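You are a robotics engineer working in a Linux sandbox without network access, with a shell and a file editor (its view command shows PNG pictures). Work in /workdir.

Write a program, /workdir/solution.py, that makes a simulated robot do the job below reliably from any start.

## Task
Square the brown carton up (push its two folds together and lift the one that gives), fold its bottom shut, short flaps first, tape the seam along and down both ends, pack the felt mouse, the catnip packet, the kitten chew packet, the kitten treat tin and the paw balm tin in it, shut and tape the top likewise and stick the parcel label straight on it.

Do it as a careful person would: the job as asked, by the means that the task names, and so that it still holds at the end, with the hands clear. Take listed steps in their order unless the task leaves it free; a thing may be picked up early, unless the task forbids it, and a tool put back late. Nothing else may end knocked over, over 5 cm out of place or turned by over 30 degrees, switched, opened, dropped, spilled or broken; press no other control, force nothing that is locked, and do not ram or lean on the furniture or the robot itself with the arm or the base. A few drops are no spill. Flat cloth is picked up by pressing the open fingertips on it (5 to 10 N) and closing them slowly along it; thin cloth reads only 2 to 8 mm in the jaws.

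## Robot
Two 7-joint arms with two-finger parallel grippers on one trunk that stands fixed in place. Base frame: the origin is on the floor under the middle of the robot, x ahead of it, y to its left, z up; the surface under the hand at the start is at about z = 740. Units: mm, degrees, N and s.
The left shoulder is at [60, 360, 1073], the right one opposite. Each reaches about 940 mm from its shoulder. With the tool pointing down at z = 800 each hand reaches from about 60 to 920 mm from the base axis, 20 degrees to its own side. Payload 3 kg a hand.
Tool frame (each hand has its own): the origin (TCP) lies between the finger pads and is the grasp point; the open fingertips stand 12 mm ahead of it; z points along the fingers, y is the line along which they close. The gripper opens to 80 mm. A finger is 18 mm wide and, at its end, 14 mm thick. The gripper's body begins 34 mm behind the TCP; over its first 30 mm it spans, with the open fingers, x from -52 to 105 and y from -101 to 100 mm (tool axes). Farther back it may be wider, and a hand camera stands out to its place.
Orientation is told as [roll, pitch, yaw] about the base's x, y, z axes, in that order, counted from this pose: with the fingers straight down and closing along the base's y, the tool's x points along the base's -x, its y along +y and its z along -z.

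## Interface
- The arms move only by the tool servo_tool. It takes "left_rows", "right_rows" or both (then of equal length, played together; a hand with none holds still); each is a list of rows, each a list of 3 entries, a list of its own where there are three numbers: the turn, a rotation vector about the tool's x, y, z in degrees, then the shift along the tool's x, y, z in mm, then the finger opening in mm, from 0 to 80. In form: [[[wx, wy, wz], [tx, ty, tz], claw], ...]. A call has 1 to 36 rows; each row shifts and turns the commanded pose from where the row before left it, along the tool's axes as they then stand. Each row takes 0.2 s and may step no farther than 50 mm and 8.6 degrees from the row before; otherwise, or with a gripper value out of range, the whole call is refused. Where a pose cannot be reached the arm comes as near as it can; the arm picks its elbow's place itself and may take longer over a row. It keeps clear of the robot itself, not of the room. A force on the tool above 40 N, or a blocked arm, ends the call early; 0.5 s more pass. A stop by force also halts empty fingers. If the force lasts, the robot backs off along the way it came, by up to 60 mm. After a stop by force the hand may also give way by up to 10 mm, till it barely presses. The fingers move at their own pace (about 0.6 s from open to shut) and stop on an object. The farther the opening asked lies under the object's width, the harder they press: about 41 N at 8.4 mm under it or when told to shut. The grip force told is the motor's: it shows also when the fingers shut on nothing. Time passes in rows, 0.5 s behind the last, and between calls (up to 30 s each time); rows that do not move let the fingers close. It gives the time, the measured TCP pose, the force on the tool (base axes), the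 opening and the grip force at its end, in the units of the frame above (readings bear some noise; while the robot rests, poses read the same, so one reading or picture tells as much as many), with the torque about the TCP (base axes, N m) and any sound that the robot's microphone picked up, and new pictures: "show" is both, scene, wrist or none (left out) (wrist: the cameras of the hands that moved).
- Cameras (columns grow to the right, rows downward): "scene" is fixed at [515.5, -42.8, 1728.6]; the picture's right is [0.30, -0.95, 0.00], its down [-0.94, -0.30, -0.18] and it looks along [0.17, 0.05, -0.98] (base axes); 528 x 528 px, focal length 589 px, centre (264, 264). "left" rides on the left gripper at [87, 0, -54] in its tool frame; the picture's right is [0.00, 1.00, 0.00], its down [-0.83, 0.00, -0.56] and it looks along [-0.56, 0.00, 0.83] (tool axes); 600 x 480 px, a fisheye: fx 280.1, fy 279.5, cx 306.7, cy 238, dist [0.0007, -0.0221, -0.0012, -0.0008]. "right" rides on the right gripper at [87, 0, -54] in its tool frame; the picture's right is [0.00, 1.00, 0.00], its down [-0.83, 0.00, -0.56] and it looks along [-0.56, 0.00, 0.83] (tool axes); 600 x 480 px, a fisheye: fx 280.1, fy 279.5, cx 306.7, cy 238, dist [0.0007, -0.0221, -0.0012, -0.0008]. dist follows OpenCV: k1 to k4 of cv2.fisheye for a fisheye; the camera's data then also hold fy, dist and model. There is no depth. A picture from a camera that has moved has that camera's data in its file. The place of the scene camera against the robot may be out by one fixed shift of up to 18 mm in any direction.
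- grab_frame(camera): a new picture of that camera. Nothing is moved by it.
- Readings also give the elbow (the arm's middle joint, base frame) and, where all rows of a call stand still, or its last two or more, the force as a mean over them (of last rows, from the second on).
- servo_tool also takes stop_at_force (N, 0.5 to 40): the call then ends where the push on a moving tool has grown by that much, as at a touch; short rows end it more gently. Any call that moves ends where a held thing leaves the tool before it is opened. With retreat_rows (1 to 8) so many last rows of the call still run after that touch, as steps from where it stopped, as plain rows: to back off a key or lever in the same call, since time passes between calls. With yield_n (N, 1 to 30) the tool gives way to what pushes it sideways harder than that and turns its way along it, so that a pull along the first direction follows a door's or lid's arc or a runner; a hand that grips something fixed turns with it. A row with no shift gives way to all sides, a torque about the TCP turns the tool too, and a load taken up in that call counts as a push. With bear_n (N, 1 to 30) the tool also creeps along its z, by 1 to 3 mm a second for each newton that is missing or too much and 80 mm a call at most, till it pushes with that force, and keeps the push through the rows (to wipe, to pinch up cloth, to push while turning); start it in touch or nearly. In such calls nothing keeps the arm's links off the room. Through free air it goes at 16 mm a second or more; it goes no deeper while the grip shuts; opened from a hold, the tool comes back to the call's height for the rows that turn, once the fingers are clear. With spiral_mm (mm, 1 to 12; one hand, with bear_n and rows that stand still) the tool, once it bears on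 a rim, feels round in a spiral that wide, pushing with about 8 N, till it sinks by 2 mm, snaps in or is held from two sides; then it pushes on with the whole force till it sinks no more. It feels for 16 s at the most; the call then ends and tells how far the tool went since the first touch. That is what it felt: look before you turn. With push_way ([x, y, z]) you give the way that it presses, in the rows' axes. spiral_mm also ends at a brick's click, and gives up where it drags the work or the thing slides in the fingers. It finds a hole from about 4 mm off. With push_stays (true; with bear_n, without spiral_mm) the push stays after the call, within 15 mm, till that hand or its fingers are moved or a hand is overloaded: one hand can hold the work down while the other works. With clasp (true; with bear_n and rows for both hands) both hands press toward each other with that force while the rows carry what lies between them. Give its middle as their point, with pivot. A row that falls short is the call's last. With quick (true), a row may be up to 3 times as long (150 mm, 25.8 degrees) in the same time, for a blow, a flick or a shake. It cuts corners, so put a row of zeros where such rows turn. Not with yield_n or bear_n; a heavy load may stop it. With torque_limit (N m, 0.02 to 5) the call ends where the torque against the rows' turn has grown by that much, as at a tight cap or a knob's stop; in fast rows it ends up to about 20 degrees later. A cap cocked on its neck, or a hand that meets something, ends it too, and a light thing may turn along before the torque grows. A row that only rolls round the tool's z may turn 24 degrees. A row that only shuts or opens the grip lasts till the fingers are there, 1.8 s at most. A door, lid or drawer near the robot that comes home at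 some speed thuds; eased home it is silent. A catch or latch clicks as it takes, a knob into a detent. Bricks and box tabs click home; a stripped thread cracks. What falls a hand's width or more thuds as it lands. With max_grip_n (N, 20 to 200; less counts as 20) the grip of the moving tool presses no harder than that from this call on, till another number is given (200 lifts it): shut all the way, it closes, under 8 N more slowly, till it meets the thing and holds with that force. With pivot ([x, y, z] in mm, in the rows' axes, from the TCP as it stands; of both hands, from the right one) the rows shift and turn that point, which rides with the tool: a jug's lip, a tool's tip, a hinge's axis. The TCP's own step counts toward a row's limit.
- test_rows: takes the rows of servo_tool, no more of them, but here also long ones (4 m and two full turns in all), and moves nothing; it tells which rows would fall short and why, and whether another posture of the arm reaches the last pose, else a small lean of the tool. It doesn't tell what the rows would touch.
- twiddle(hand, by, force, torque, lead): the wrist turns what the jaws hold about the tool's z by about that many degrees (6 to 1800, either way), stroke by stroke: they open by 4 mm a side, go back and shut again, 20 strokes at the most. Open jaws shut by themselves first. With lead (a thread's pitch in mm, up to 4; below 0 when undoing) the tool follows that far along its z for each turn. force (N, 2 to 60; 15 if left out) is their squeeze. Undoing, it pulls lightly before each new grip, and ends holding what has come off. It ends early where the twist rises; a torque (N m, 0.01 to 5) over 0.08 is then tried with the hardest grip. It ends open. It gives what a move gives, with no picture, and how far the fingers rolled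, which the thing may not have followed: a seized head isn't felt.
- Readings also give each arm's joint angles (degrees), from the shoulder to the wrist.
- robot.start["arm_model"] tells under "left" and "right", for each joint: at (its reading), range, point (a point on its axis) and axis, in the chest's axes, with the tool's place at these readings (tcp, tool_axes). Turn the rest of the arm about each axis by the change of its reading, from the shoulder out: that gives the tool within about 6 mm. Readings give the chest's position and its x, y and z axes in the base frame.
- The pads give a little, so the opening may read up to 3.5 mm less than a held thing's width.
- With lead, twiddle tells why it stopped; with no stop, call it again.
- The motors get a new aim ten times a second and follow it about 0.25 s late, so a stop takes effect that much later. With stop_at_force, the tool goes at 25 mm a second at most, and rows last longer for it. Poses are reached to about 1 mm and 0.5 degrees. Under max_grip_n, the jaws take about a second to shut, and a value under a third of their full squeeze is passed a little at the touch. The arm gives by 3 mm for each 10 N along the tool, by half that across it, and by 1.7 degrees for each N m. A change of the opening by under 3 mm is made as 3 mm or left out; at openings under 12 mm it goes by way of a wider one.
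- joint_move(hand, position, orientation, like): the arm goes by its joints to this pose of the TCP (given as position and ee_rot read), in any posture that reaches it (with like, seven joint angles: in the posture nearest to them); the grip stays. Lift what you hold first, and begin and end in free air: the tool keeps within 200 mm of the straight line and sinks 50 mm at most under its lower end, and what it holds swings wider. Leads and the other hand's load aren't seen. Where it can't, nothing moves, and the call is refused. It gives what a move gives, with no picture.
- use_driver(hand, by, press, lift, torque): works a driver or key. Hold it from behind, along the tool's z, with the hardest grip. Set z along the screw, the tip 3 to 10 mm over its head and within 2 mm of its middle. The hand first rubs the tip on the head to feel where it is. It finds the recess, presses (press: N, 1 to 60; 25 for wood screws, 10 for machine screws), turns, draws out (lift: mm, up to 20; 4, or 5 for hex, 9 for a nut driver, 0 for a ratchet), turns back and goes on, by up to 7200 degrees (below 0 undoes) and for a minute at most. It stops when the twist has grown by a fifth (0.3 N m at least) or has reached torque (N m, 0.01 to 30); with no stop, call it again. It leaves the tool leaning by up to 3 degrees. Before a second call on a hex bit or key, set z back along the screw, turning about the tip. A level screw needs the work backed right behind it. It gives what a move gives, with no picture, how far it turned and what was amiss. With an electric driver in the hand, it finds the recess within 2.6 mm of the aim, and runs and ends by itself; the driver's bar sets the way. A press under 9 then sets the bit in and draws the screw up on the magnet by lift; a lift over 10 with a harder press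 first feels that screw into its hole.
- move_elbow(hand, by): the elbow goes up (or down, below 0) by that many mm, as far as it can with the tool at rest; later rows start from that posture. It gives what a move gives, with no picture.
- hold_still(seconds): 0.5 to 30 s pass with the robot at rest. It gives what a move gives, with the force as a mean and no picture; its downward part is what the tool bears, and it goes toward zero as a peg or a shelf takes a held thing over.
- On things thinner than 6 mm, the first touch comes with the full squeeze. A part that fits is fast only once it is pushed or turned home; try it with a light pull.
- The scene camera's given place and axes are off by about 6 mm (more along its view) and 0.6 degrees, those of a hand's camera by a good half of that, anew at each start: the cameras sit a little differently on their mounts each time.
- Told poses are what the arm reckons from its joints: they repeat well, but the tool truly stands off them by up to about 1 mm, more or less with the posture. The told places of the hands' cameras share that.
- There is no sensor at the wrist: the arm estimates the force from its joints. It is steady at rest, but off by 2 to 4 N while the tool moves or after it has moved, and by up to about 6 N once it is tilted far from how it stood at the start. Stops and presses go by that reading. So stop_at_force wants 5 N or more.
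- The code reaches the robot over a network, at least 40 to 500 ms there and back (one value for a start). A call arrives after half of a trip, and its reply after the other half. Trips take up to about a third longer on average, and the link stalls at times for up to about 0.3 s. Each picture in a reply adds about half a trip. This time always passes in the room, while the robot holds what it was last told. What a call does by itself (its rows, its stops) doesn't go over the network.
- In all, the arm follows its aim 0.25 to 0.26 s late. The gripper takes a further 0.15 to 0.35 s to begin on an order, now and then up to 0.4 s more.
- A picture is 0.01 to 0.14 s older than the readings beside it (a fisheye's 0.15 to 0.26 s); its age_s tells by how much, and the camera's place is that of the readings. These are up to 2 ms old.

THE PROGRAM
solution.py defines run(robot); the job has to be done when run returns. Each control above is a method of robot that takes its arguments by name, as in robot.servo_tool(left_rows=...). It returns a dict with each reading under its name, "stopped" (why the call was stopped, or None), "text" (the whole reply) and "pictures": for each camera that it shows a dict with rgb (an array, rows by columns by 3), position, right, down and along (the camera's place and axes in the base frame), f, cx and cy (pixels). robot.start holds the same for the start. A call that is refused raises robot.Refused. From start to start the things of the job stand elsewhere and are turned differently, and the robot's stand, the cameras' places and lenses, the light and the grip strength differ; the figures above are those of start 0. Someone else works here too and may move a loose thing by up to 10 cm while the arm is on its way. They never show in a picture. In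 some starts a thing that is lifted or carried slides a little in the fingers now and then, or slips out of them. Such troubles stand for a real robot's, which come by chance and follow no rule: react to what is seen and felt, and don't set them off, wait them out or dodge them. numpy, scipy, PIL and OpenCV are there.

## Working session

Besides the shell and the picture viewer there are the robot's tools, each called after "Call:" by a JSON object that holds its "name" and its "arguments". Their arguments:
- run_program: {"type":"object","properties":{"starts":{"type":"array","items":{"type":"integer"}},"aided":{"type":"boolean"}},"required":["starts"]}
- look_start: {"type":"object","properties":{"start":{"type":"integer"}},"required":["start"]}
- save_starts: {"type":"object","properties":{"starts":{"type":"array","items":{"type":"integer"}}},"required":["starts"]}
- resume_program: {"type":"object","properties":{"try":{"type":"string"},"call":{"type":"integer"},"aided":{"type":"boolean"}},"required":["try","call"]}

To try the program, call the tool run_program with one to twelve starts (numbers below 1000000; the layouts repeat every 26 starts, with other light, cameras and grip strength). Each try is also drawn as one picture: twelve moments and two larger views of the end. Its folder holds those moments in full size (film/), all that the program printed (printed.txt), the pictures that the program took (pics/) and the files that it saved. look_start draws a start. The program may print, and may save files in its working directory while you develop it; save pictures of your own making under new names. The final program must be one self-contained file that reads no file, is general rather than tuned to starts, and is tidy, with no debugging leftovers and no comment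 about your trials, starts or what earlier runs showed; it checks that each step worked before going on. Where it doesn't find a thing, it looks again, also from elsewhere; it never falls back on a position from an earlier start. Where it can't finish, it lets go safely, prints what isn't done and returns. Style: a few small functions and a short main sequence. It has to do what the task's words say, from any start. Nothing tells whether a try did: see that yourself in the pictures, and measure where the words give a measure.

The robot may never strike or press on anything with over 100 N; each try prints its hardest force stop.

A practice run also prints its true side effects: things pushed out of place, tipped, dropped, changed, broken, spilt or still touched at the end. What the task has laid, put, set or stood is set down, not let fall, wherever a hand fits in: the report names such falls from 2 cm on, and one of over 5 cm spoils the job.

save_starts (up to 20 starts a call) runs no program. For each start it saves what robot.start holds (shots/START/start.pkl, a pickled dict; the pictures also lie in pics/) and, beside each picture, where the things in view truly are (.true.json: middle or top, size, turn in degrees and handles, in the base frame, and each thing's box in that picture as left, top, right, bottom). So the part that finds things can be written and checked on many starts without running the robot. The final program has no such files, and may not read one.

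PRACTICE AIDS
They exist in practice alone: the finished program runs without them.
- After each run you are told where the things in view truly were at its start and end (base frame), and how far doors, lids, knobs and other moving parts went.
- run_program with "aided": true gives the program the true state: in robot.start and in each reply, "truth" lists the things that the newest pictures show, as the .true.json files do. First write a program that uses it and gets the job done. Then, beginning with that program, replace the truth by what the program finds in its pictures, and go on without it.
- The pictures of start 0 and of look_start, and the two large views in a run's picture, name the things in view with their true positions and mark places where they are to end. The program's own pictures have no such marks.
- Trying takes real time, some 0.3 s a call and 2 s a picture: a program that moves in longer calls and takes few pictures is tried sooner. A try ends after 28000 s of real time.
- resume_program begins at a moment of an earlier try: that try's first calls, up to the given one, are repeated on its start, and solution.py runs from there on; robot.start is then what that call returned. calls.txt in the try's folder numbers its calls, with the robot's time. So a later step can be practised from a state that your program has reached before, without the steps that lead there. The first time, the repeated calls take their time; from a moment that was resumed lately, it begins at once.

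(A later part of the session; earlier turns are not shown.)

```bash
cd /workdir && grep -v "roller\|in box\|packed\|^rest\|^swept\|tape\|While" runs/099*/log.txt | sed 's/ (0, .*//; s/ (1, .*//; s/ bb90.*bt/ bt/' | cut -c1-170 | head -150
```

```text
STEP #0 t=404 pack the felt mouse
SEE 1 #5 t=416 felt mouse [681. 125.   0.] q0.15 err [20.  2.] 
   choice [180 -20   0 -10] 6 [681. 125. 775.] 25
SEE 2 #9 t=422 felt mouse [680. 124.   0.] q0.00 err [19.  1.] 
   choice [180 -20   0 -10] 6 [680. 124. 775.] 25
   grip 16.6 18.1
SEE 3 #19 t=442 carton [ 580.8 -113.8  -19.8   -1.8    0.5   -2.1   -0.4  -29.5] q0.21 err  
dragged #24 t=454 l[701.6 219.4 985.3] F[ 1.3 -0.6  1. ] w16 q[ 9 30  5 88 -3 73 -5] r[ 554.6 -307.6  893. ] F[1.3 1.  0.3] w3 q[  7   8  -1 138   0  34  26]
SEE 4 #27 t=457 carton [ 581.4 -223.9  -20.    -1.8    0.6   -2.    -0.4  -30.2] q0.21 err  
SEE 5 #36 t=483 carton [ 584.6 -225.2  -19.1   -2.6   -2.     0.1    0.5  -31.4] q0.21 err [ 2.5  0.4  0.9 -0.7] bt-30 ft0 lt0 rt0 
dragged #41 t=495 l[644.  221.  977.4] F[ 0.8 -1.4 -0.4] w70 q[ 11  19   1 105   4  65  21] r[ 554.9 -197.4  892.4] F[ 0.   1.1 -0.3] w3 q[ 14  12   4 133  -1  35  39]
SEE 6 #44 t=498 carton [ 576.4 -111.9  -19.8   -2.     0.7   -2.5   -0.4  -30.1] q0.21 err  
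PLACED
STEP #50 t=513 pack the felt mouse
SEE 7 #53 t=521 carton [ 576.6 -113.2  -19.7   -2.    -0.6   -0.3   -0.9  -30.6] q0.17 err [-1.   0.2  0.3  0.2] bt-30 fb90 ft0 lt0 rt0 
SEE 8 #56 t=528 carton [ 575.1 -112.3  -19.5   -1.5   -0.    -0.8   -1.3  -29.4] q0.18 err [-2.4  1.   0.5  0.8] bt-30 fb90 ft0 lt0 rt0 
SEE 9 #61 t=535 felt mouse [639.6  -0.4  10.3] q0.14 err [20.6  5.6] 
   choice [ 0 30  0 28] -15 [639.6  -0.4 765. ] 25
SEE 10 #65 t=543 felt mouse [638.1  -2.7   8.1] q0.00 err [19.1  3.3] 
   choice [ 0 30  0 28] -20 [638.1  -2.7 765. ] 25
SEE 11 #71 t=554 carton [ 579.8 -113.9  -18.9   -2.2   -1.7   -0.4    0.8  -30.7] q0.20 err [ 2.6 -0.7  1.1  0.3] bt-30 ft0 lt0 rt0 
dragged #76 t=565 l[686.5 219.8 985.9] F[1.1 0.6 0.3] w50 q[ -15   37   29   82    4   83 -131] r[ 554.3 -278.   892.5] F[1.4 0.2 0.4] w3 q[  3   9   7 137  -2  34  31]
SEE 12 #79 t=568 carton [ 577.8 -192.2  -19.9   -2.     0.1   -1.7   -0.6  -30.7] q0.20 err [0.1 2.2 0.1 0.1] bt-30 ft0 lt0 rt0 
SEE 13 #82 t=577 felt mouse [640.5  -0.4   8.1] q0.00 err [21.5  5.6] 
   choice [ 0 20  0 20] 8 [640.5  -0.4 765. ] 25
SEE 14 #86 t=586 felt mouse [639.9  -2.1   8.7] q0.00 err [20.9  3.9] 
   choice [ 0 20  0 20] 8 [639.9  -2.1 765. ] 25
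   grip 16.4 17.4
SEE 15 #96 t=608 carton [ 580.3 -193.4  -19.3   -2.    -1.5   -0.9    0.4  -30.4] q0.20 err [2.6 1.  0.7 0.1] bt-30 ft0 lt0 rt0 
dragged #101 t=619 l[679.1 220.2 984.6] F[-0.7  0.4  0.3] w16 q[ -16   33   32   88   -3   78 -137] r[ 554.8 -197.7  892.4] F[ 0.6 -0.7 -0.9] w3 q[  9  12   9 133  -3  35
SEE 16 #104 t=622 carton [ 576.8 -112.7  -19.7   -1.9    0.7   -2.2   -0.3  -29.1] q0.20 err  
SEE 17 #107 t=630 carton [ 576.3 -114.   -19.8   -2.3   -0.5   -0.3   -0.8  -30.7] q0.18 err [-1.3  0.3  0.2 -0.1] bt-30 fb90 ft0 lt0 rt0 
SEE 18 #120 t=658 carton [ 582.5 -116.1  -19.3   -2.2   -2.2   -0.2   -0.6  -30.3] q0.18 err [-0.4  1.   0.7  0.5] bt-30 fb90 ft0 lt0 rt-1 
STEP #121 t=658 pack the catnip packet
SEE 19 #126 t=666 catnip packet [834.2 263.5 -88.1] q0.29 err [-1.8  0.5]
   choice [180   0   0   0] 9 [834.2 263.5 782. ] 32
SEE 20 #130 t=674 catnip packet [835.5 263.  -87.8] q0.28 err [-0.5 -0. ]
   choice [180   0   0   0] 11 [835.5 263.  782. ] 32
   grip 43.2 11.7
SEE 21 #140 t=693 carton [ 584.3 -116.2  -18.7   -2.3   -2.9   -1.5    0.3  -30.6] q0.21 err  
dragged #145 t=705 l[789.5 270.7 984. ] F[ 0.   0.6 -0.2] w43 q[ -3  39  14  75 -10  67 -76] r[ 554.3 -308.3  892.5] F[ 1.5  0.7 -0.5] w3 q[  2   8   4 138  -1  33  27]
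SEE 22 #148 t=708 carton [ 580.4 -224.6  -19.9   -2.5   -2.8   -0.5   -0.4  -31.5] q0.21 err  
SEE 23 #157 t=734 carton [ 581.4 -224.5  -19.3   -2.5   -3.6   -0.6    0.4  -30.6] q0.19 err [ 2.7  0.9  0.7 -0.4] bt-30 fb90 ft0 lt0 rt-1 
dragged #162 t=746 l[612.9 219.8 989.1] F[-1.1 -1.7  0.1] w70 q[  -8   10   23  120   -5   51 -102] r[ 554.7 -197.8  892.7] F[-1.   0.6  0.9] w3 q[ 10  12   8 133  -2  35
SEE 24 #165 t=749 carton [ 580.  -113.6  -19.    -2.3   -3.2   -0.6    0.   -30.4] q0.19 err  
PLACED
STEP #171 t=765 pack the catnip packet
SEE 25 #174 t=772 carton [ 577.1 -113.5  -19.6   -2.2   -2.    -0.7   -0.7  -30.7] q0.18 err [-0.5  0.9  0.4  0.1] bt-30 fb90 ft0 lt0 rt-1 
   #176 tight left [ 36  29   5  91  -3  60 112] travel
SEE 26 #177 t=779 carton [ 575.1 -113.1  -19.5   -1.6   -0.7   -0.7   -1.5  -29.2] q0.17 err [-2.4  1.2  0.5  0.6] bt-30 fb90 ft0 lt0 rt-1 
SEE 27 #182 t=786 catnip packet [609.   21.1  61.5] q0.25 err [-1.   0.1]
   choice [ 0  0  0 28] 4 [609.   21.1 772. ] 32
SEE 28 #186 t=794 catnip packet [609.7  21.9  59.7] q0.28 err [-0.3  0.9]
   choice [ 0  0  0 28] 4 [609.7  21.9 772. ] 32
   grip 43.2 14.3
SEE 29 #195 t=812 carton [ 577.3 -113.8  -19.6   -2.3   -2.1    0.1   -0.8  -30.8] q0.18 err [-0.2  0.5  0.4 -0. ] bt-30 fb90 ft0 lt0 rt-1 
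SEE 30 #199 t=826 carton [ 577.3 -113.7  -19.5   -2.    -2.    -0.3   -1.8  -30.6] q0.18 err [-0.7  1.5  0.5  0.6] bt-30 fb90 ft0 lt0 rt-1 
SEE 31 #200 t=826 carton [ 577.1 -114.2  -19.6   -2.2   -1.9   -0.2   -1.8  -30.7] q0.18 err [-0.8  1.   0.4  0.5] bt-30 fb90 ft0 lt0 rt-1 
SEE 32 #212 t=855 carton [ 578.3 -112.9  -19.3   -1.6   -2.3   -0.    -1.8  -29. ] q0.17 err [0.4 2.3 0.7 1. ] bt-30 fb90 ft0 lt0 rt-1 
STEP #213 t=855 pack the kitten chew packet
SEE 33 #218 t=863 kitten chew packet [751.2 265.9  87.5] q0.27 err [-0.8  0.9]
   choice [ 0  0 10  0] 7 [751.2 265.9 784. ] 34
SEE 34 #222 t=871 kitten chew packet [751.5 265.   87.2] q0.30 err [-0.5  0. ]
   choice [ 0  0 10  0] 7 [751.5 265.  784. ] 34
   grip 51.2 17.8
SEE 35 #232 t=890 carton [ 579.6 -113.7  -19.    -2.    -2.6   -1.2    0.4  -30.1] q0.20 err [1.8 1.4 1.  0.8] bt-30 fb90 ft0 lt0 rt-1 
dragged #237 t=902 l[774.1 270.8 984.2] F[ 0.2 -0.8 -1.1] w51 q[ -3  45  17  64 -11  83 -81] r[ 554.2 -308.4  893.2] F[-0.2  1.1  0.8] w3 q[  2   8   4 138  -1  34  27]
SEE 36 #240 t=905 carton [ 581.1 -224.2  -19.3   -2.2   -2.9   -0.4   -0.   -31.1] q0.21 err  
SEE 37 #249 t=931 carton [ 581.2 -223.9  -19.2   -2.1   -3.1   -0.7    0.1  -30.2] q0.21 err  
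dragged #254 t=944 l[672.2 220.4 990.1] F[ 0.2  0.3 -0.6] w70 q[  3  19   8 106   9  56  -9] r[ 553.8 -197.7  892.4] F[-0.3  0.4 -1.4] w3 q[ 10  12   8 133  -2  36  40]
SEE 38 #257 t=946 carton [ 579.9 -113.4  -19.1   -2.1   -3.3   -0.7   -0.2  -30.3] q0.20 err  
PLACED
STEP #263 t=960 pack the kitten chew packet
SEE 39 #266 t=968 carton [ 577.3 -113.   -19.3   -1.7   -1.9   -0.1   -1.7  -29.1] q0.18 err [-0.3  1.4  0.7  0.6] bt-30 fb89 ft0 lt0 rt-1 
   #268 tight left [ 49  31 -10  88  -3  65 113] travel
SEE 40 #269 t=974 carton [ 576.3 -114.1  -19.7   -2.    -1.4    0.2   -0.5  -31.6] q0.19 err [-1.2  0.3  0.3  0.2] bb89 bt-30 fb89 ft0 lt0 rt-1 
SEE 41 #274 t=982 kitten chew packet [679.1 -21.1 165.6] q0.19 err [-0.9  0.9]
   choice [180  30   0  20] -18 [679.1 -21.1 774. ] 34
SEE 42 #278 t=992 kitten chew packet [679.4 -21.5 164.5] q0.20 err [-0.6  0.5]
   choice [180  30   0  20] -19 [679.4 -21.5 774. ] 34
SEE 43 #284 t=1004 carton [ 578.6 -114.2  -19.1   -1.9   -2.4   -0.8    0.5  -30.4] q0.21 err [0.9 0.2 0.9 0.2] bt-30 ft0 lt0 rt-1 
dragged #289 t=1016 l[697.  219.6 985.2] F[ 0.3 -1.4 -0.1] w80 q[ -10   38   27   79   -6   85 -149] r[ 554.1 -287.6  892.4] F[ 1.9  0.5 -0.2] w3 q[  3   9   5 138  -1  3
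SEE 44 #292 t=1019 carton [ 580.8 -203.9  -19.7   -2.2   -2.9   -1.2    0.7  -31. ] q0.20 err [ 1.7  0.7  0.3 -0.3] bt-30 ft0 lt0 rt-1 
SEE 45 #295 t=1029 kitten chew packet [679.3 -20.6 165.8] q0.18 err [-0.7  1.4]
   choice [180  20 -15  20] 5 [679.3 -20.6 774. ] 34
SEE 46 #299 t=1039 kitten chew packet [678.8 -22.  -14.8] q0.23 err [-1.2 -0. ]
   choice [  0  20 -15  20] 5 [678.8 -22.  774. ] 34
   grip 53.8 16.4
SEE 47 #309 t=1059 carton [ 581.2 -204.2  -19.4   -2.    -3.1   -0.8   -0.1  -31. ] q0.19 err [ 2.2  0.3  0.6 -0.1] bt-30 ft0 lt0 rt-1 
dragged #314 t=1071 l[726.7 220.4 983.5] F[ 1.8 -0.5  0. ] w54 q[ -17   45   36   72   -5   84 -163] r[ 554.8 -197.6  892.6] F[-0.2  0.1 -0.4] w3 q[ 10  12   8 133  -2  3
SEE 48 #317 t=1074 carton [ 580.6 -113.6  -19.4   -2.    -2.8   -1.    -0.1  -30.5] q0.21 err [ 1.6  0.9  0.6 -0.1] bt-30 ft0 lt0 rt-1 
SEE 49 #320 t=1082 carton [ 578.1 -114.4  -20.    -2.2   -2.1   -0.5   -1.2  -30.1] q0.17 err [-0.9  0.1 -0.  -0.3] bt-30 fb89 ft0 lt0 rt-1 
SEE 50 #329 t=1102 carton [ 579.5 -111.5  -19.3   -2.2   -2.1   -0.1   -1.5  -29.7] q0.17 err [-0.4  1.7  0.7  0.5] bt-30 fb89 ft0 lt0 rt-1 
STEP #330 t=1102 pack the kitten treat tin
SEE 51 #335 t=1109 kitten treat tin [836.2 143.6 -44.5] q0.22 err [0.2 0.6]
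   choice [180   0   0  12] 19 [836.2 143.6 792. ] 42
SEE 52 #339 t=1116 kitten treat tin [835.7 144.2 -44.6] q0.20 err [-0.3  1.2]
   choice [180   0   0  12] 19 [835.7 144.2 792. ] 42
   grip 49.8 18.6
SEE 53 #349 t=1135 carton [ 581.6 -111.6  -18.9   -1.9   -2.6   -1.     0.3  -29.8] q0.20 err  
dragged #354 t=1147 l[790.2 220.5 983.8] F[-1.  -1.6 -1.2] w50 q[  0  35  11  85   0  51 -35] r[ 554.2 -307.3  892.1] F[ 1.   0.7 -0.4] w3 q[  2   8   4 138  -1  34  26]
SEE 54 #357 t=1150 carton [ 581.5 -223.9  -19.4   -2.3   -3.2   -0.4    0.2  -30.1] q0.20 err  
SEE 55 #366 t=1176 carton [ 580.9 -223.9  -19.2   -2.1   -2.8   -0.8    0.4  -30.3] q0.19 err  
dragged #371 t=1188 l[622.  219.3 993. ] F[ 0.5 -1.2 -0.6] w70 q[ -6   8  18 124  11  42 -61] r[ 553.6 -197.7  893.2] F[ 1.9 -0.8 -0.9] w3 q[ 10  11   8 134  -2  35  40]
SEE 56 #374 t=1192 carton [ 580.8 -115.8  -18.4   -2.8   -4.     0.     0.9  -31.6] q0.19 err  
PLACED
STEP #380 t=1206 pack the kitten treat tin
   #382 tight left [ 41  32   1  84 -12  68 119] travel
SEE 57 #383 t=1214 carton [ 576.2 -112.6  -19.7   -2.8   -3.1   -0.3    0.3  -29.8] q0.17 err [-0.9  1.7  0.3 -0.2] bb89 bt-29 ft0 lb89 lt0 rt-1 
SEE 58 #386 t=1220 carton [ 576.5 -113.5  -19.3   -2.5   -1.9   -0.2   -1.4  -30.4] q0.18 err [-0.6  0.7  0.7  0. ] bb89 bt-29 fb89 ft0 lb89 lt0 rb89 rt-1 
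SEE 59 #391 t=1228 kitten treat tin [620.9  -7.3 -90. ] q0.21 err [-2.1 -1.3]
   choice [165   0  -7  30] -7 [620.9  -7.3 782. ] 42
SEE 60 #395 t=1235 kitten treat tin [622.2  -7.  -90. ] q0.21 err [-0.8 -1. ]
   choice [150   0  14  30] -7 [622.2  -7.  782. ] 42
SEE 61 #401 t=1247 carton [ 580.1 -115.5  -18.4   -2.9   -3.8    0.1    0.8  -30.6] q0.19 err [ 3.2 -1.4  1.6 -0.1] bt-29 ft0 lt0 rt-1 
dragged #406 t=1259 l[680.  219.6 985.5] F[ 1.9 -1.1  1.4] w71 q[ -22   42   39   80    0   88 -103] r[ 554.  -287.7  893.1] F[-0.5 -0.3  1.6] w3 q[  4   9   5 138  -1  3
SEE 62 #409 t=1262 carton [ 579.  -203.1  -19.    -2.6   -4.    -0.8    0.1  -31. ] q0.19 err [ 3.2  0.3  1.  -0.5] bt-29 ft0 lt0 rt-1 
SEE 63 #412 t=1270 kitten treat tin [621.3  -6.9 -90.1] q0.24 err [-1.7 -0.9]
   choice [180   0   0  12] 25 [621.3  -6.9 782. ] 42
SEE 64 #416 t=1277 kitten treat tin [622.7  -6.1 -90.9] q0.23 err [-0.3 -0.1]
   choice [180   0   0  12] 27 [622.7  -6.1 782. ] 42
   grip 49.8 18.7
SEE 65 #426 t=1298 carton [ 578.2 -203.5  -18.9   -2.5   -3.5    0.4    0.3  -30.6] q0.19 err [ 2.5 -0.1  1.1 -0.3] bt-29 ft0 lt0 rt-1 
dragged #431 t=1309 l[622.9 220.5 985. ] F[ 1.1 -1.6 -1.6] w50 q[-23  12  36 120   6  48 -84] r[ 554.  -197.5  892.8] F[ 1.  -0.7 -0.4] w3 q[ 10  12   8 134  -2  35  40]
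SEE 66 #434 t=1312 carton [ 579.2 -113.5  -18.9   -2.3   -3.5   -0.7   -0.2  -30.4] q0.20 err  
   #436 tight left [ 40  32   3  86 -13  68 118] travel
SEE 67 #437 t=1322 carton [ 575.  -112.   -19.8   -2.4   -2.3   -0.3    1.1  -29.9] q0.14 err [-2.   2.1  0.2  0.2] bb89 bt-29 ft0 lt0 rt-1 
   #443 tight left [ 50  47 -10  86  -4  52 117] make_room
SEE 68 #450 t=1351 carton [ 576.2 -116.1  -21.5   -2.4   -1.6   -3.2    0.3  -28.5] q0.16 err [-3.6  2.7 -0.5 -0. ] bb89 bt-29 ft-1 lt-1 rt-1 
STEP #451 t=1351 pack the paw balm tin
SEE 69 #456 t=1358 paw balm tin [754.5 166.1 -45. ] q0.15 err [-1.5  1.1]
   choice [165   0   0  12] 9 [754.5 166.1 778. ] 28
SEE 70 #460 t=1365 paw balm tin [755.5 166.  -50.7] q0.15 err [-0.5  1. ]
   choice [165   0   0  12] 9 [755.5 166.  778. ] 28
   grip 41.2 18.0
SEE 71 #470 t=1384 carton [ 581.6 -118.6  -20.7   -3.    -3.    -2.7   -1.8  -29.8] q0.21 err [ 2.   0.1  0.3 -0.5] bt-29 ft-1 lt-1 rt-1 
dragged #475 t=1396 l[743.3 220.5 984.4] F[-0.7 -2.5  0. ] w41 q[  7  27   3  96  11  51 -62] r[ 554.1 -308.1  892.5] F[ 1.5 -1.1 -0.3] w3 q[  2   8   4 138  -1  33  27]
SEE 72 #478 t=1399 carton [ 581.7 -224.3  -19.4   -2.6   -3.8   -2.     0.4  -30.6] q0.20 err  
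   #483 NOTE heard: thud
SEE 73 #487 t=1422 carton [ 581.6 -224.8  -19.2   -2.5   -3.7   -2.1    0.2  -29.1] q0.20 err  
dragged #492 t=1434 l[725.7 218.8 981.8] F[ 1.2 -1.3 -0.6] w70 q[  3  26   8  98  10  52 -76] r[ 554.2 -199.   892.9] F[ 0.1 -0.7 -0.6] w3 q[ 10  12   8 133  -3  35  40]
SEE 74 #495 t=1438 carton [ 578.7 -115.3  -19.3   -2.1   -2.8   -2.4    0.1  -28.3] q0.20 err [2.  1.1 0.7 0. ] bt-28 ft0 lt-1 rt-1 
PLACED
STEP #501 t=1452 pack the paw balm tin
   #503 tight left [ 40  32   3  85 -14  68 119] travel
SEE 75 #504 t=1460 carton [ 574.8 -114.8  -20.    -2.6   -3.    -1.6   -0.6  -28.5] q0.17 err [-1.6  1.5 -0.  -0.2] bb89 bt-28 ft0 lt-1 rt-1 
SEE 76 #507 t=1466 carton [ 575.8 -115.7  -19.5   -2.    -2.2   -1.7   -1.5  -29.7] q0.18 err [-0.6  0.6  0.5  0.4] bb89 bt-28 fb89 ft0 lt-1 rt-1 
SEE 77 #512 t=1473 paw balm tin [728.5 -96.7   5.8] q0.16 err [-1.5  5.3]
   choice [45  0 -7 12] -20 [728.5 -96.7 768. ] 28
SEE 78 #516 t=1480 paw balm tin [ 729.1 -100.8   63.9] q0.18 err [-0.9  1.2]
```

```bash
cd /workdir && cat b.sh && sh b.sh && wc -l src/*.py solution.py && cat src/a_base.py src/dev.py
```

```text
cat src/a_base.py src/dev.py $(ls src/[b-y]_*.py) ${1:-src/z_main.py} > solution.py; python3 -c "import ast;ast.parse(open('solution.py').read())"
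   190 src/a_base.py
   198 src/b_eyes.py
   421 src/c_carton.py
   155 src/d_tape.py
    67 src/dev.py
   318 src/e_pack.py
    90 src/f_label.py
    80 src/z_main.py
  1519 solution.py
  3038 total
from collections import namedtuple
from contextlib import suppress
from functools import cache, partial
from types import SimpleNamespace

import cv2
import numpy as np
from scipy.ndimage import gaussian_filter1d
from scipy.spatial.transform import Rotation

# Poses are 4x4 matrices; lengths are in mm, angles in degrees.
X, Y, Z = np.eye(3)
HANDS = ('left', 'right')
TABLE = 740.0
FREE = 32  # The length of a row in free air.


class Trouble(Exception):
    """A step did not work."""


def sin(a):
    return np.sin(np.radians(a))


def cos(a):
    return np.cos(np.radians(a))


def unit(v):
    return np.asarray(v, float) / np.linalg.norm(v)


def frame(point=(0, 0, 0), axes=np.eye(3)):
    pose = np.eye(4)
    pose[:3, :3], pose[:3, 3] = axes, point
    return pose


def shift(x=0.0, y=0.0, z=0.0):
    return frame((x, y, z))


def turn(axis, angle):
    return frame(axes=Rotation.from_rotvec(unit(axis) * angle, degrees=True).as_matrix())


def level(x, y, z, yaw):
    return shift(x, y, z) @ turn(Z, yaw)


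def heading(pose):
    return np.degrees(np.arctan2(pose[1, 0], pose[0, 0]))


def apply(pose, points):
    return np.asarray(points, float) @ pose[:3, :3].T + pose[:3, 3]


def inverse(pose):
    return np.linalg.inv(pose)


def along(base, x=0.0, y=0.0, z=0.0):
    """A shift along the axes of `base`."""
    return frame(base[:3, :3] @ (x, y, z))


def swing(pose):
    return Rotation.from_matrix(pose[:3, :3]).as_rotvec(degrees=True)


def between(a, b, part):
    turned = Rotation.from_rotvec(swing(inverse(a) @ b) * part, degrees=True).as_matrix()
    return frame(a[:3, 3] + (b[:3, 3] - a[:3, 3]) * part, a[:3, :3] @ turned)


def hand(point, pointing=-Z, camera=-X, touch=(0, 0, 0)):
    """The tool pose that puts the tool's own point `touch` at `point`."""
    z = unit(pointing)
    x = unit(camera - z * (z @ camera))
    return frame(point, np.column_stack([x, np.cross(z, x), z])) @ frame(-np.array(touch, float))


TIP, BACK_EDGE = (0, 0, 12), (-9, 0, 12)
DOWN = hand((0, 0, 0))


class Arms:
    """Moves the hands along poses and keeps the newest readings."""

    def __init__(self, robot):
        self.robot, self.last = robot, dict(robot.start)
        self.claw = {h: min(80.0, self.last[h + '_width']) for h in HANDS}
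        self.aim = {h: self.pose(h) for h in HANDS}
        self.camera_offset = {h: np.zeros(3) for h in HANDS}
        self.heard = ''

    def pose(self, h):
        axes = Rotation.from_euler('xyz', self.last[h + '_ee_rot'], degrees=True).as_matrix()
        return frame(self.last[h + '_position'], axes) @ DOWN

    def force(self, h):
        return np.array(self.last[h + '_wrist_force'])

    def width(self, h):
        return self.last[h + '_width']

    def holds(self, h):
        return self.width(h) > self.claw[h] + 1.5

    def call(self, control, **arguments):
        try:
            reply = getattr(self.robot, control)(**arguments)
        except self.robot.Refused as why:
            raise Trouble('the robot refused a move: %s' % why)
        self.last.update(reply)
        self.heard += ''.join(line for line in reply['text'].split('\n') if line.startswith('heard'))
        note(self, reply)  # DEV
        return reply

    def move(self, step=FREE, angle=8, feel=None, grip=None, **ways):
        """Lead each named hand through its list of poses, or of (pose, opening), in step with the other.

        With `feel` the move ends at a touch of that force, and True tells so."""
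        ways = {h: way if isinstance(way, list) else [way] for h, way in ways.items()}
        track = {h: [(self.aim[h], self.claw[h])] for h in ways}
        for i in range(max(map(len, ways.values()))):
            goal = {h: way[min(i, len(way) - 1)] for h, way in ways.items()}
            goal = {h: g if isinstance(g, tuple) else (g, track[h][-1][1]) for h, g in goal.items()}
            gaps = [inverse(track[h][-1][0]) @ goal[h][0] for h in ways]
            count = int(max(max(np.linalg.norm(g[:3, 3]) / step, np.linalg.norm(swing(g)) / angle) for g in gaps) - 1e-6) + 1
            for h in ways:
                start = track[h][-1][0]
                track[h] += [(between(start, goal[h][0], (k + 1) / count), goal[h][1]) for k in range(count)]
        options = {name: value for name, value in (('stop_at_force', feel), ('max_grip_n', grip)) if value}
        for first in range(0, len(track[next(iter(ways))]) - 1, 36):
            for h in ways:
                part = track[h][first:first + 37]
                gaps = [inverse(a[0]) @ b[0] for a, b in zip(part, part[1:])]
                options[h + '_rows'] = [[swing(g).tolist(), g[:3, 3].tolist(), float(p[1])] for g, p in zip(gaps, part[1:])]
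                self.aim[h], self.claw[h] = part[-1]
            reply = self.call('servo_tool', **options)
            if reply['stopped'] or 'short by' in reply['text']:
                self.aim.update({h: self.pose(h) for h in (HANDS if reply['stopped'] else ways)})
                if feel and reply['stopped']:
                    return True
                raise Trouble(reply['stopped'] or 'a pose was out of reach')
        return False

    def go(self, step=FREE, **ways):
        """Move through free air; there the readings tell where the hands are really aimed."""
        self.move(step, **ways)
        for h in ways:
            self.aim[h] = frame(self.pose(h)[:3, 3], between(self.aim[h], self.pose(h), 0.5)[:3, :3])

    def travel(self, h, pose, opening=None, step=FREE):
        """Go to a pose with the fingers downward, turning the way round that the wrist allows."""
        stop = -55 if h == 'left' else 55
        old, new = [(heading(p) - stop) % 360 + stop for p in (self.aim[h], pose)]
        half = level(*(self.aim[h] + pose)[:3, 3] / 2, (old + new) / 2) @ turn(X, 180)
        way = [half, pose] if abs(new - old) > 150 else [pose]
        self.go(step, **{h: [(p, self.claw[h] if opening is None else opening) for p in way]})

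    def nudge(self, step=FREE, **offsets):
        self.move(step, **{h: frame(offset) @ self.aim[h] for h, offset in offsets.items()})

    def touch(self, h, reach, press=0.0):
        """Sink slowly by `reach` at the most, till the hand meets something, and then by `press` more."""
        if not self.move(1.5, feel=5, **{h: shift(z=-reach) @ self.aim[h]}):
            raise Trouble('the hand met nothing where it should have')
        if press:
            self.nudge(2, **{h: -press * Z})

    def jaws(self, h, opening, grip=None):
        """Open or shut a hand, wait for the fingers to come to rest and tell how far apart they are."""
        for _ in range(5):
            before = self.width(h)
            self.move(grip=grip, **{h: (self.aim[h], opening)})
            if abs(self.width(h) - before) < 0.5 or abs(self.width(h) - opening) < 0.7:
                break
        return self.width(h)

    def jump(self, h, pose, posture):
        """Go through free air by the joints, into the posture nearest to the given one."""
        angles = Rotation.from_matrix((pose @ DOWN)[:3, :3]).as_euler('xyz', degrees=True)
        self.call('joint_move', hand=h, position=pose[:3, 3].tolist(), orientation=angles.tolist(), like=list(posture))
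        self.aim[h] = self.pose(h)


import pickle, warnings, sys, traceback, builtins
warnings.simplefilter('ignore')
np.set_printoptions(precision=1, suppress=True, linewidth=200)
TIGHT = {}; COUNT = [0]; SAVED = [0]; QUALITY = [0]; FITS = []; SEEN = {'truth': {}, 'pics': {}, 'poses': {}}
LOG = open('log.txt', 'w')
def print(*a, loud=False):
    builtins.print(*a, file=LOG, flush=True)
    if loud or str(a[0]).startswith(('Not done', 'The parcel')): builtins.print(*a)
def note(a, rep):
    COUNT[0] += 1
    if rep.get('pictures'):
        SEEN['truth'].update({e['name']: e for e in rep.get('truth', [])})
        for h, p in rep['pictures'].items(): SEEN['pics'][h] = dict(p, rgb=cv2.imencode('.png', p['rgb'])[1]); SEEN['poses'][h] = a.pose(h) if h in HANDS else None
    for h in HANDS:
        q = np.array(a.last[h + '_joint angles']); m = np.minimum(q - (-164, -99, -164, 6, -164, -33, -209), (164, 99, 164, 174, 164, 179, 119) - q)
        key = (h, m.argmin()) if m.min() < 8 else None
        if key and key != TIGHT.get(h): print('   #%d tight %s' % (COUNT[0], h), q.round().astype(int), [f.name for f in traceback.extract_stack() if f.name not in ('call', 'move', 'go', 'note', 'nudge', 'to')][-1])
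        TIGHT[h] = key
    e = a.last['left_elbow']
    if e[1] > 610 and e[2] < 1260: print('   #%d low elbow' % COUNT[0], e)
    for l in rep.get('text', '').split('\n'):
        if l.strip() and not l.startswith(('clock', 'left_', 'right_', 'chest', 'stops so far', 'left joints', 'right joints', 'hardest press', 'heard: rip', 'taken')) and '.png' not in l and 'as much as was asked' not in l: print('   #%d NOTE' % COUNT[0], l[:200])
def show(a, tag='', hs=HANDS, q=False):
    print(tag, '#%d t=%.0f' % (COUNT[0], a.last['clock']), *['%s%s F%s w%.0f%s' % (h[0], a.pose(h)[:3, 3], a.force(h), a.width(h), ' q%s' % np.round(a.last[h + '_joint angles']).astype(int) if q else '') for h in hs])
def tbox(T):
    c = T['brown carton']; yaw = (c['yaw'] + 90) % 180 - 90; F = level(*c['centre'], yaw)
    W = {k.split()[2]: apply(inverse(F), e['centre']) for k, e in T.items() if k.endswith('wall')}
    if 'back' in W: sk = np.degrees(np.arcsin(W['back'][0] / 170))
    elif W: w = next(iter(W.values())); sk = np.degrees(np.arcsin((w[0] - np.sign(w[0]) * 111.8) / 85))
    else: sk = 0
    return np.array([*apply(F, (85 * sin(sk), 85 * cos(sk) + 1.8, 0))[:2], yaw, sk])
def tflaps(T):
    return ' '.join('%s%d' % (''.join(w[0] for w in k.split()[2:4]), e['now']) for k, e in sorted(T.items()) if k.endswith('flap') and 'now' in e)
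def report(a, name, found):
    T = SEEN['truth']; SAVED[0] += 1; err = ''
    if hasattr(found, 'top'): found = found.top
    if found is not None and np.ndim(found) == 2: found = np.array(spot(found))
    try:
        if name == 'carton': err = '%s %s' % (found[:4] - tbox(T), tflaps(T))
        elif name == 'lying carton': c = T['brown carton']; err = found[:3] - (*c['centre'][:2], c['yaw'] + 90)
        elif name == 'carton on its end': err = left_flap_tip(on_end_wall(*found), found[3], found[2])[:3, 3] + 43.3 * X - T['brown carton back top flap']['centre']
        elif name == 'tape gun': g = T['blue tape gun']; err = (level(*found[:2], 0, found[2]) @ shift(-141.5, 50.5))[:2, 3] - g['centre'][:2]
        elif name.startswith('label'): err = found[:2] - T['parcel label']['centre'][:2]
        elif name in T: err = found[:2] - T[name]['centre'][:2]
    except Exception: pass
    print('SEE %d #%d t=%.0f %s %s q%.2f err %s' % (SAVED[0], COUNT[0], a.last['clock'], name, found, QUALITY[0], err), *(sorted(FITS, key=lambda f: -f[4])[:2] if name.endswith(('tin', 'packet')) else ()), 'tilt %d' % T[name]['tilt'] if T.get(name, {}).get('tilt') else ''); FITS.clear()
    pickle.dump(dict(SEEN, tag=name, found=found, offset=a.camera_offset, width={h: a.width(h) for h in HANDS}), open('v%03d_%s.pkl' % (SAVED[0], name.split()[-1]), 'wb'))
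    LAST[0] = T; QUALITY[0] = 0
    for k in SEEN: SEEN[k] = {}
LAST = [{}]
def packed(a, box):
    print('   packed', *['%s%s y%d t%d' % (g.name.split()[-2], apply(inverse(box), LAST[0][g.name]['centre']).round(), LAST[0][g.name]['yaw'], LAST[0][g.name].get('tilt', 0)) for g in GOODS if g.name in LAST[0] and LAST[0][g.name]['centre'][1] < 50])
def fail(a, why):
    print('FAILED #%d t=%.0f' % (COUNT[0], a.last['clock']), str(why)[:90], '|', ' < '.join('%s:%d' % (f.name, f.lineno) for f in traceback.extract_tb(why.__traceback__)[:0:-1]), loud=True)
    show(a, 'end', q=True)
    for cam in HANDS + ('scene',): a.call('grab_frame', camera=cam)
    report(a, 'failed', None)
def peek(a, tag, cams=('scene',)):
    for c in cams: a.call('grab_frame', camera=c)
    T = SEEN['truth']
    if 'brown carton' not in T: return report(a, tag, None)
    box = tbox(T); L = T.get('parcel label')
    print('peek', tag, box, L and (apply(inverse(level(*box[:2], 834.3, box[2])), L['centre']), L['yaw'] - box[2] + 90, L.get('tilt')), *['%s F%s w%.1f' % (h[0], a.force(h), a.width(h)) for h in HANDS], loud=tag == 'labelled')
    report(a, tag, None)
def checkpoint(a, work, name):
    state = {k: tuple(v) if isinstance(v, tuple) else v for k, v in vars(work).items()}
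    pickle.dump((name, state, a.camera_offset, a.claw), open('ck%d.pkl' % COUNT[0], 'wb')); print('STEP #%d t=%.0f %s' % (COUNT[0], a.last['clock'], name))
```

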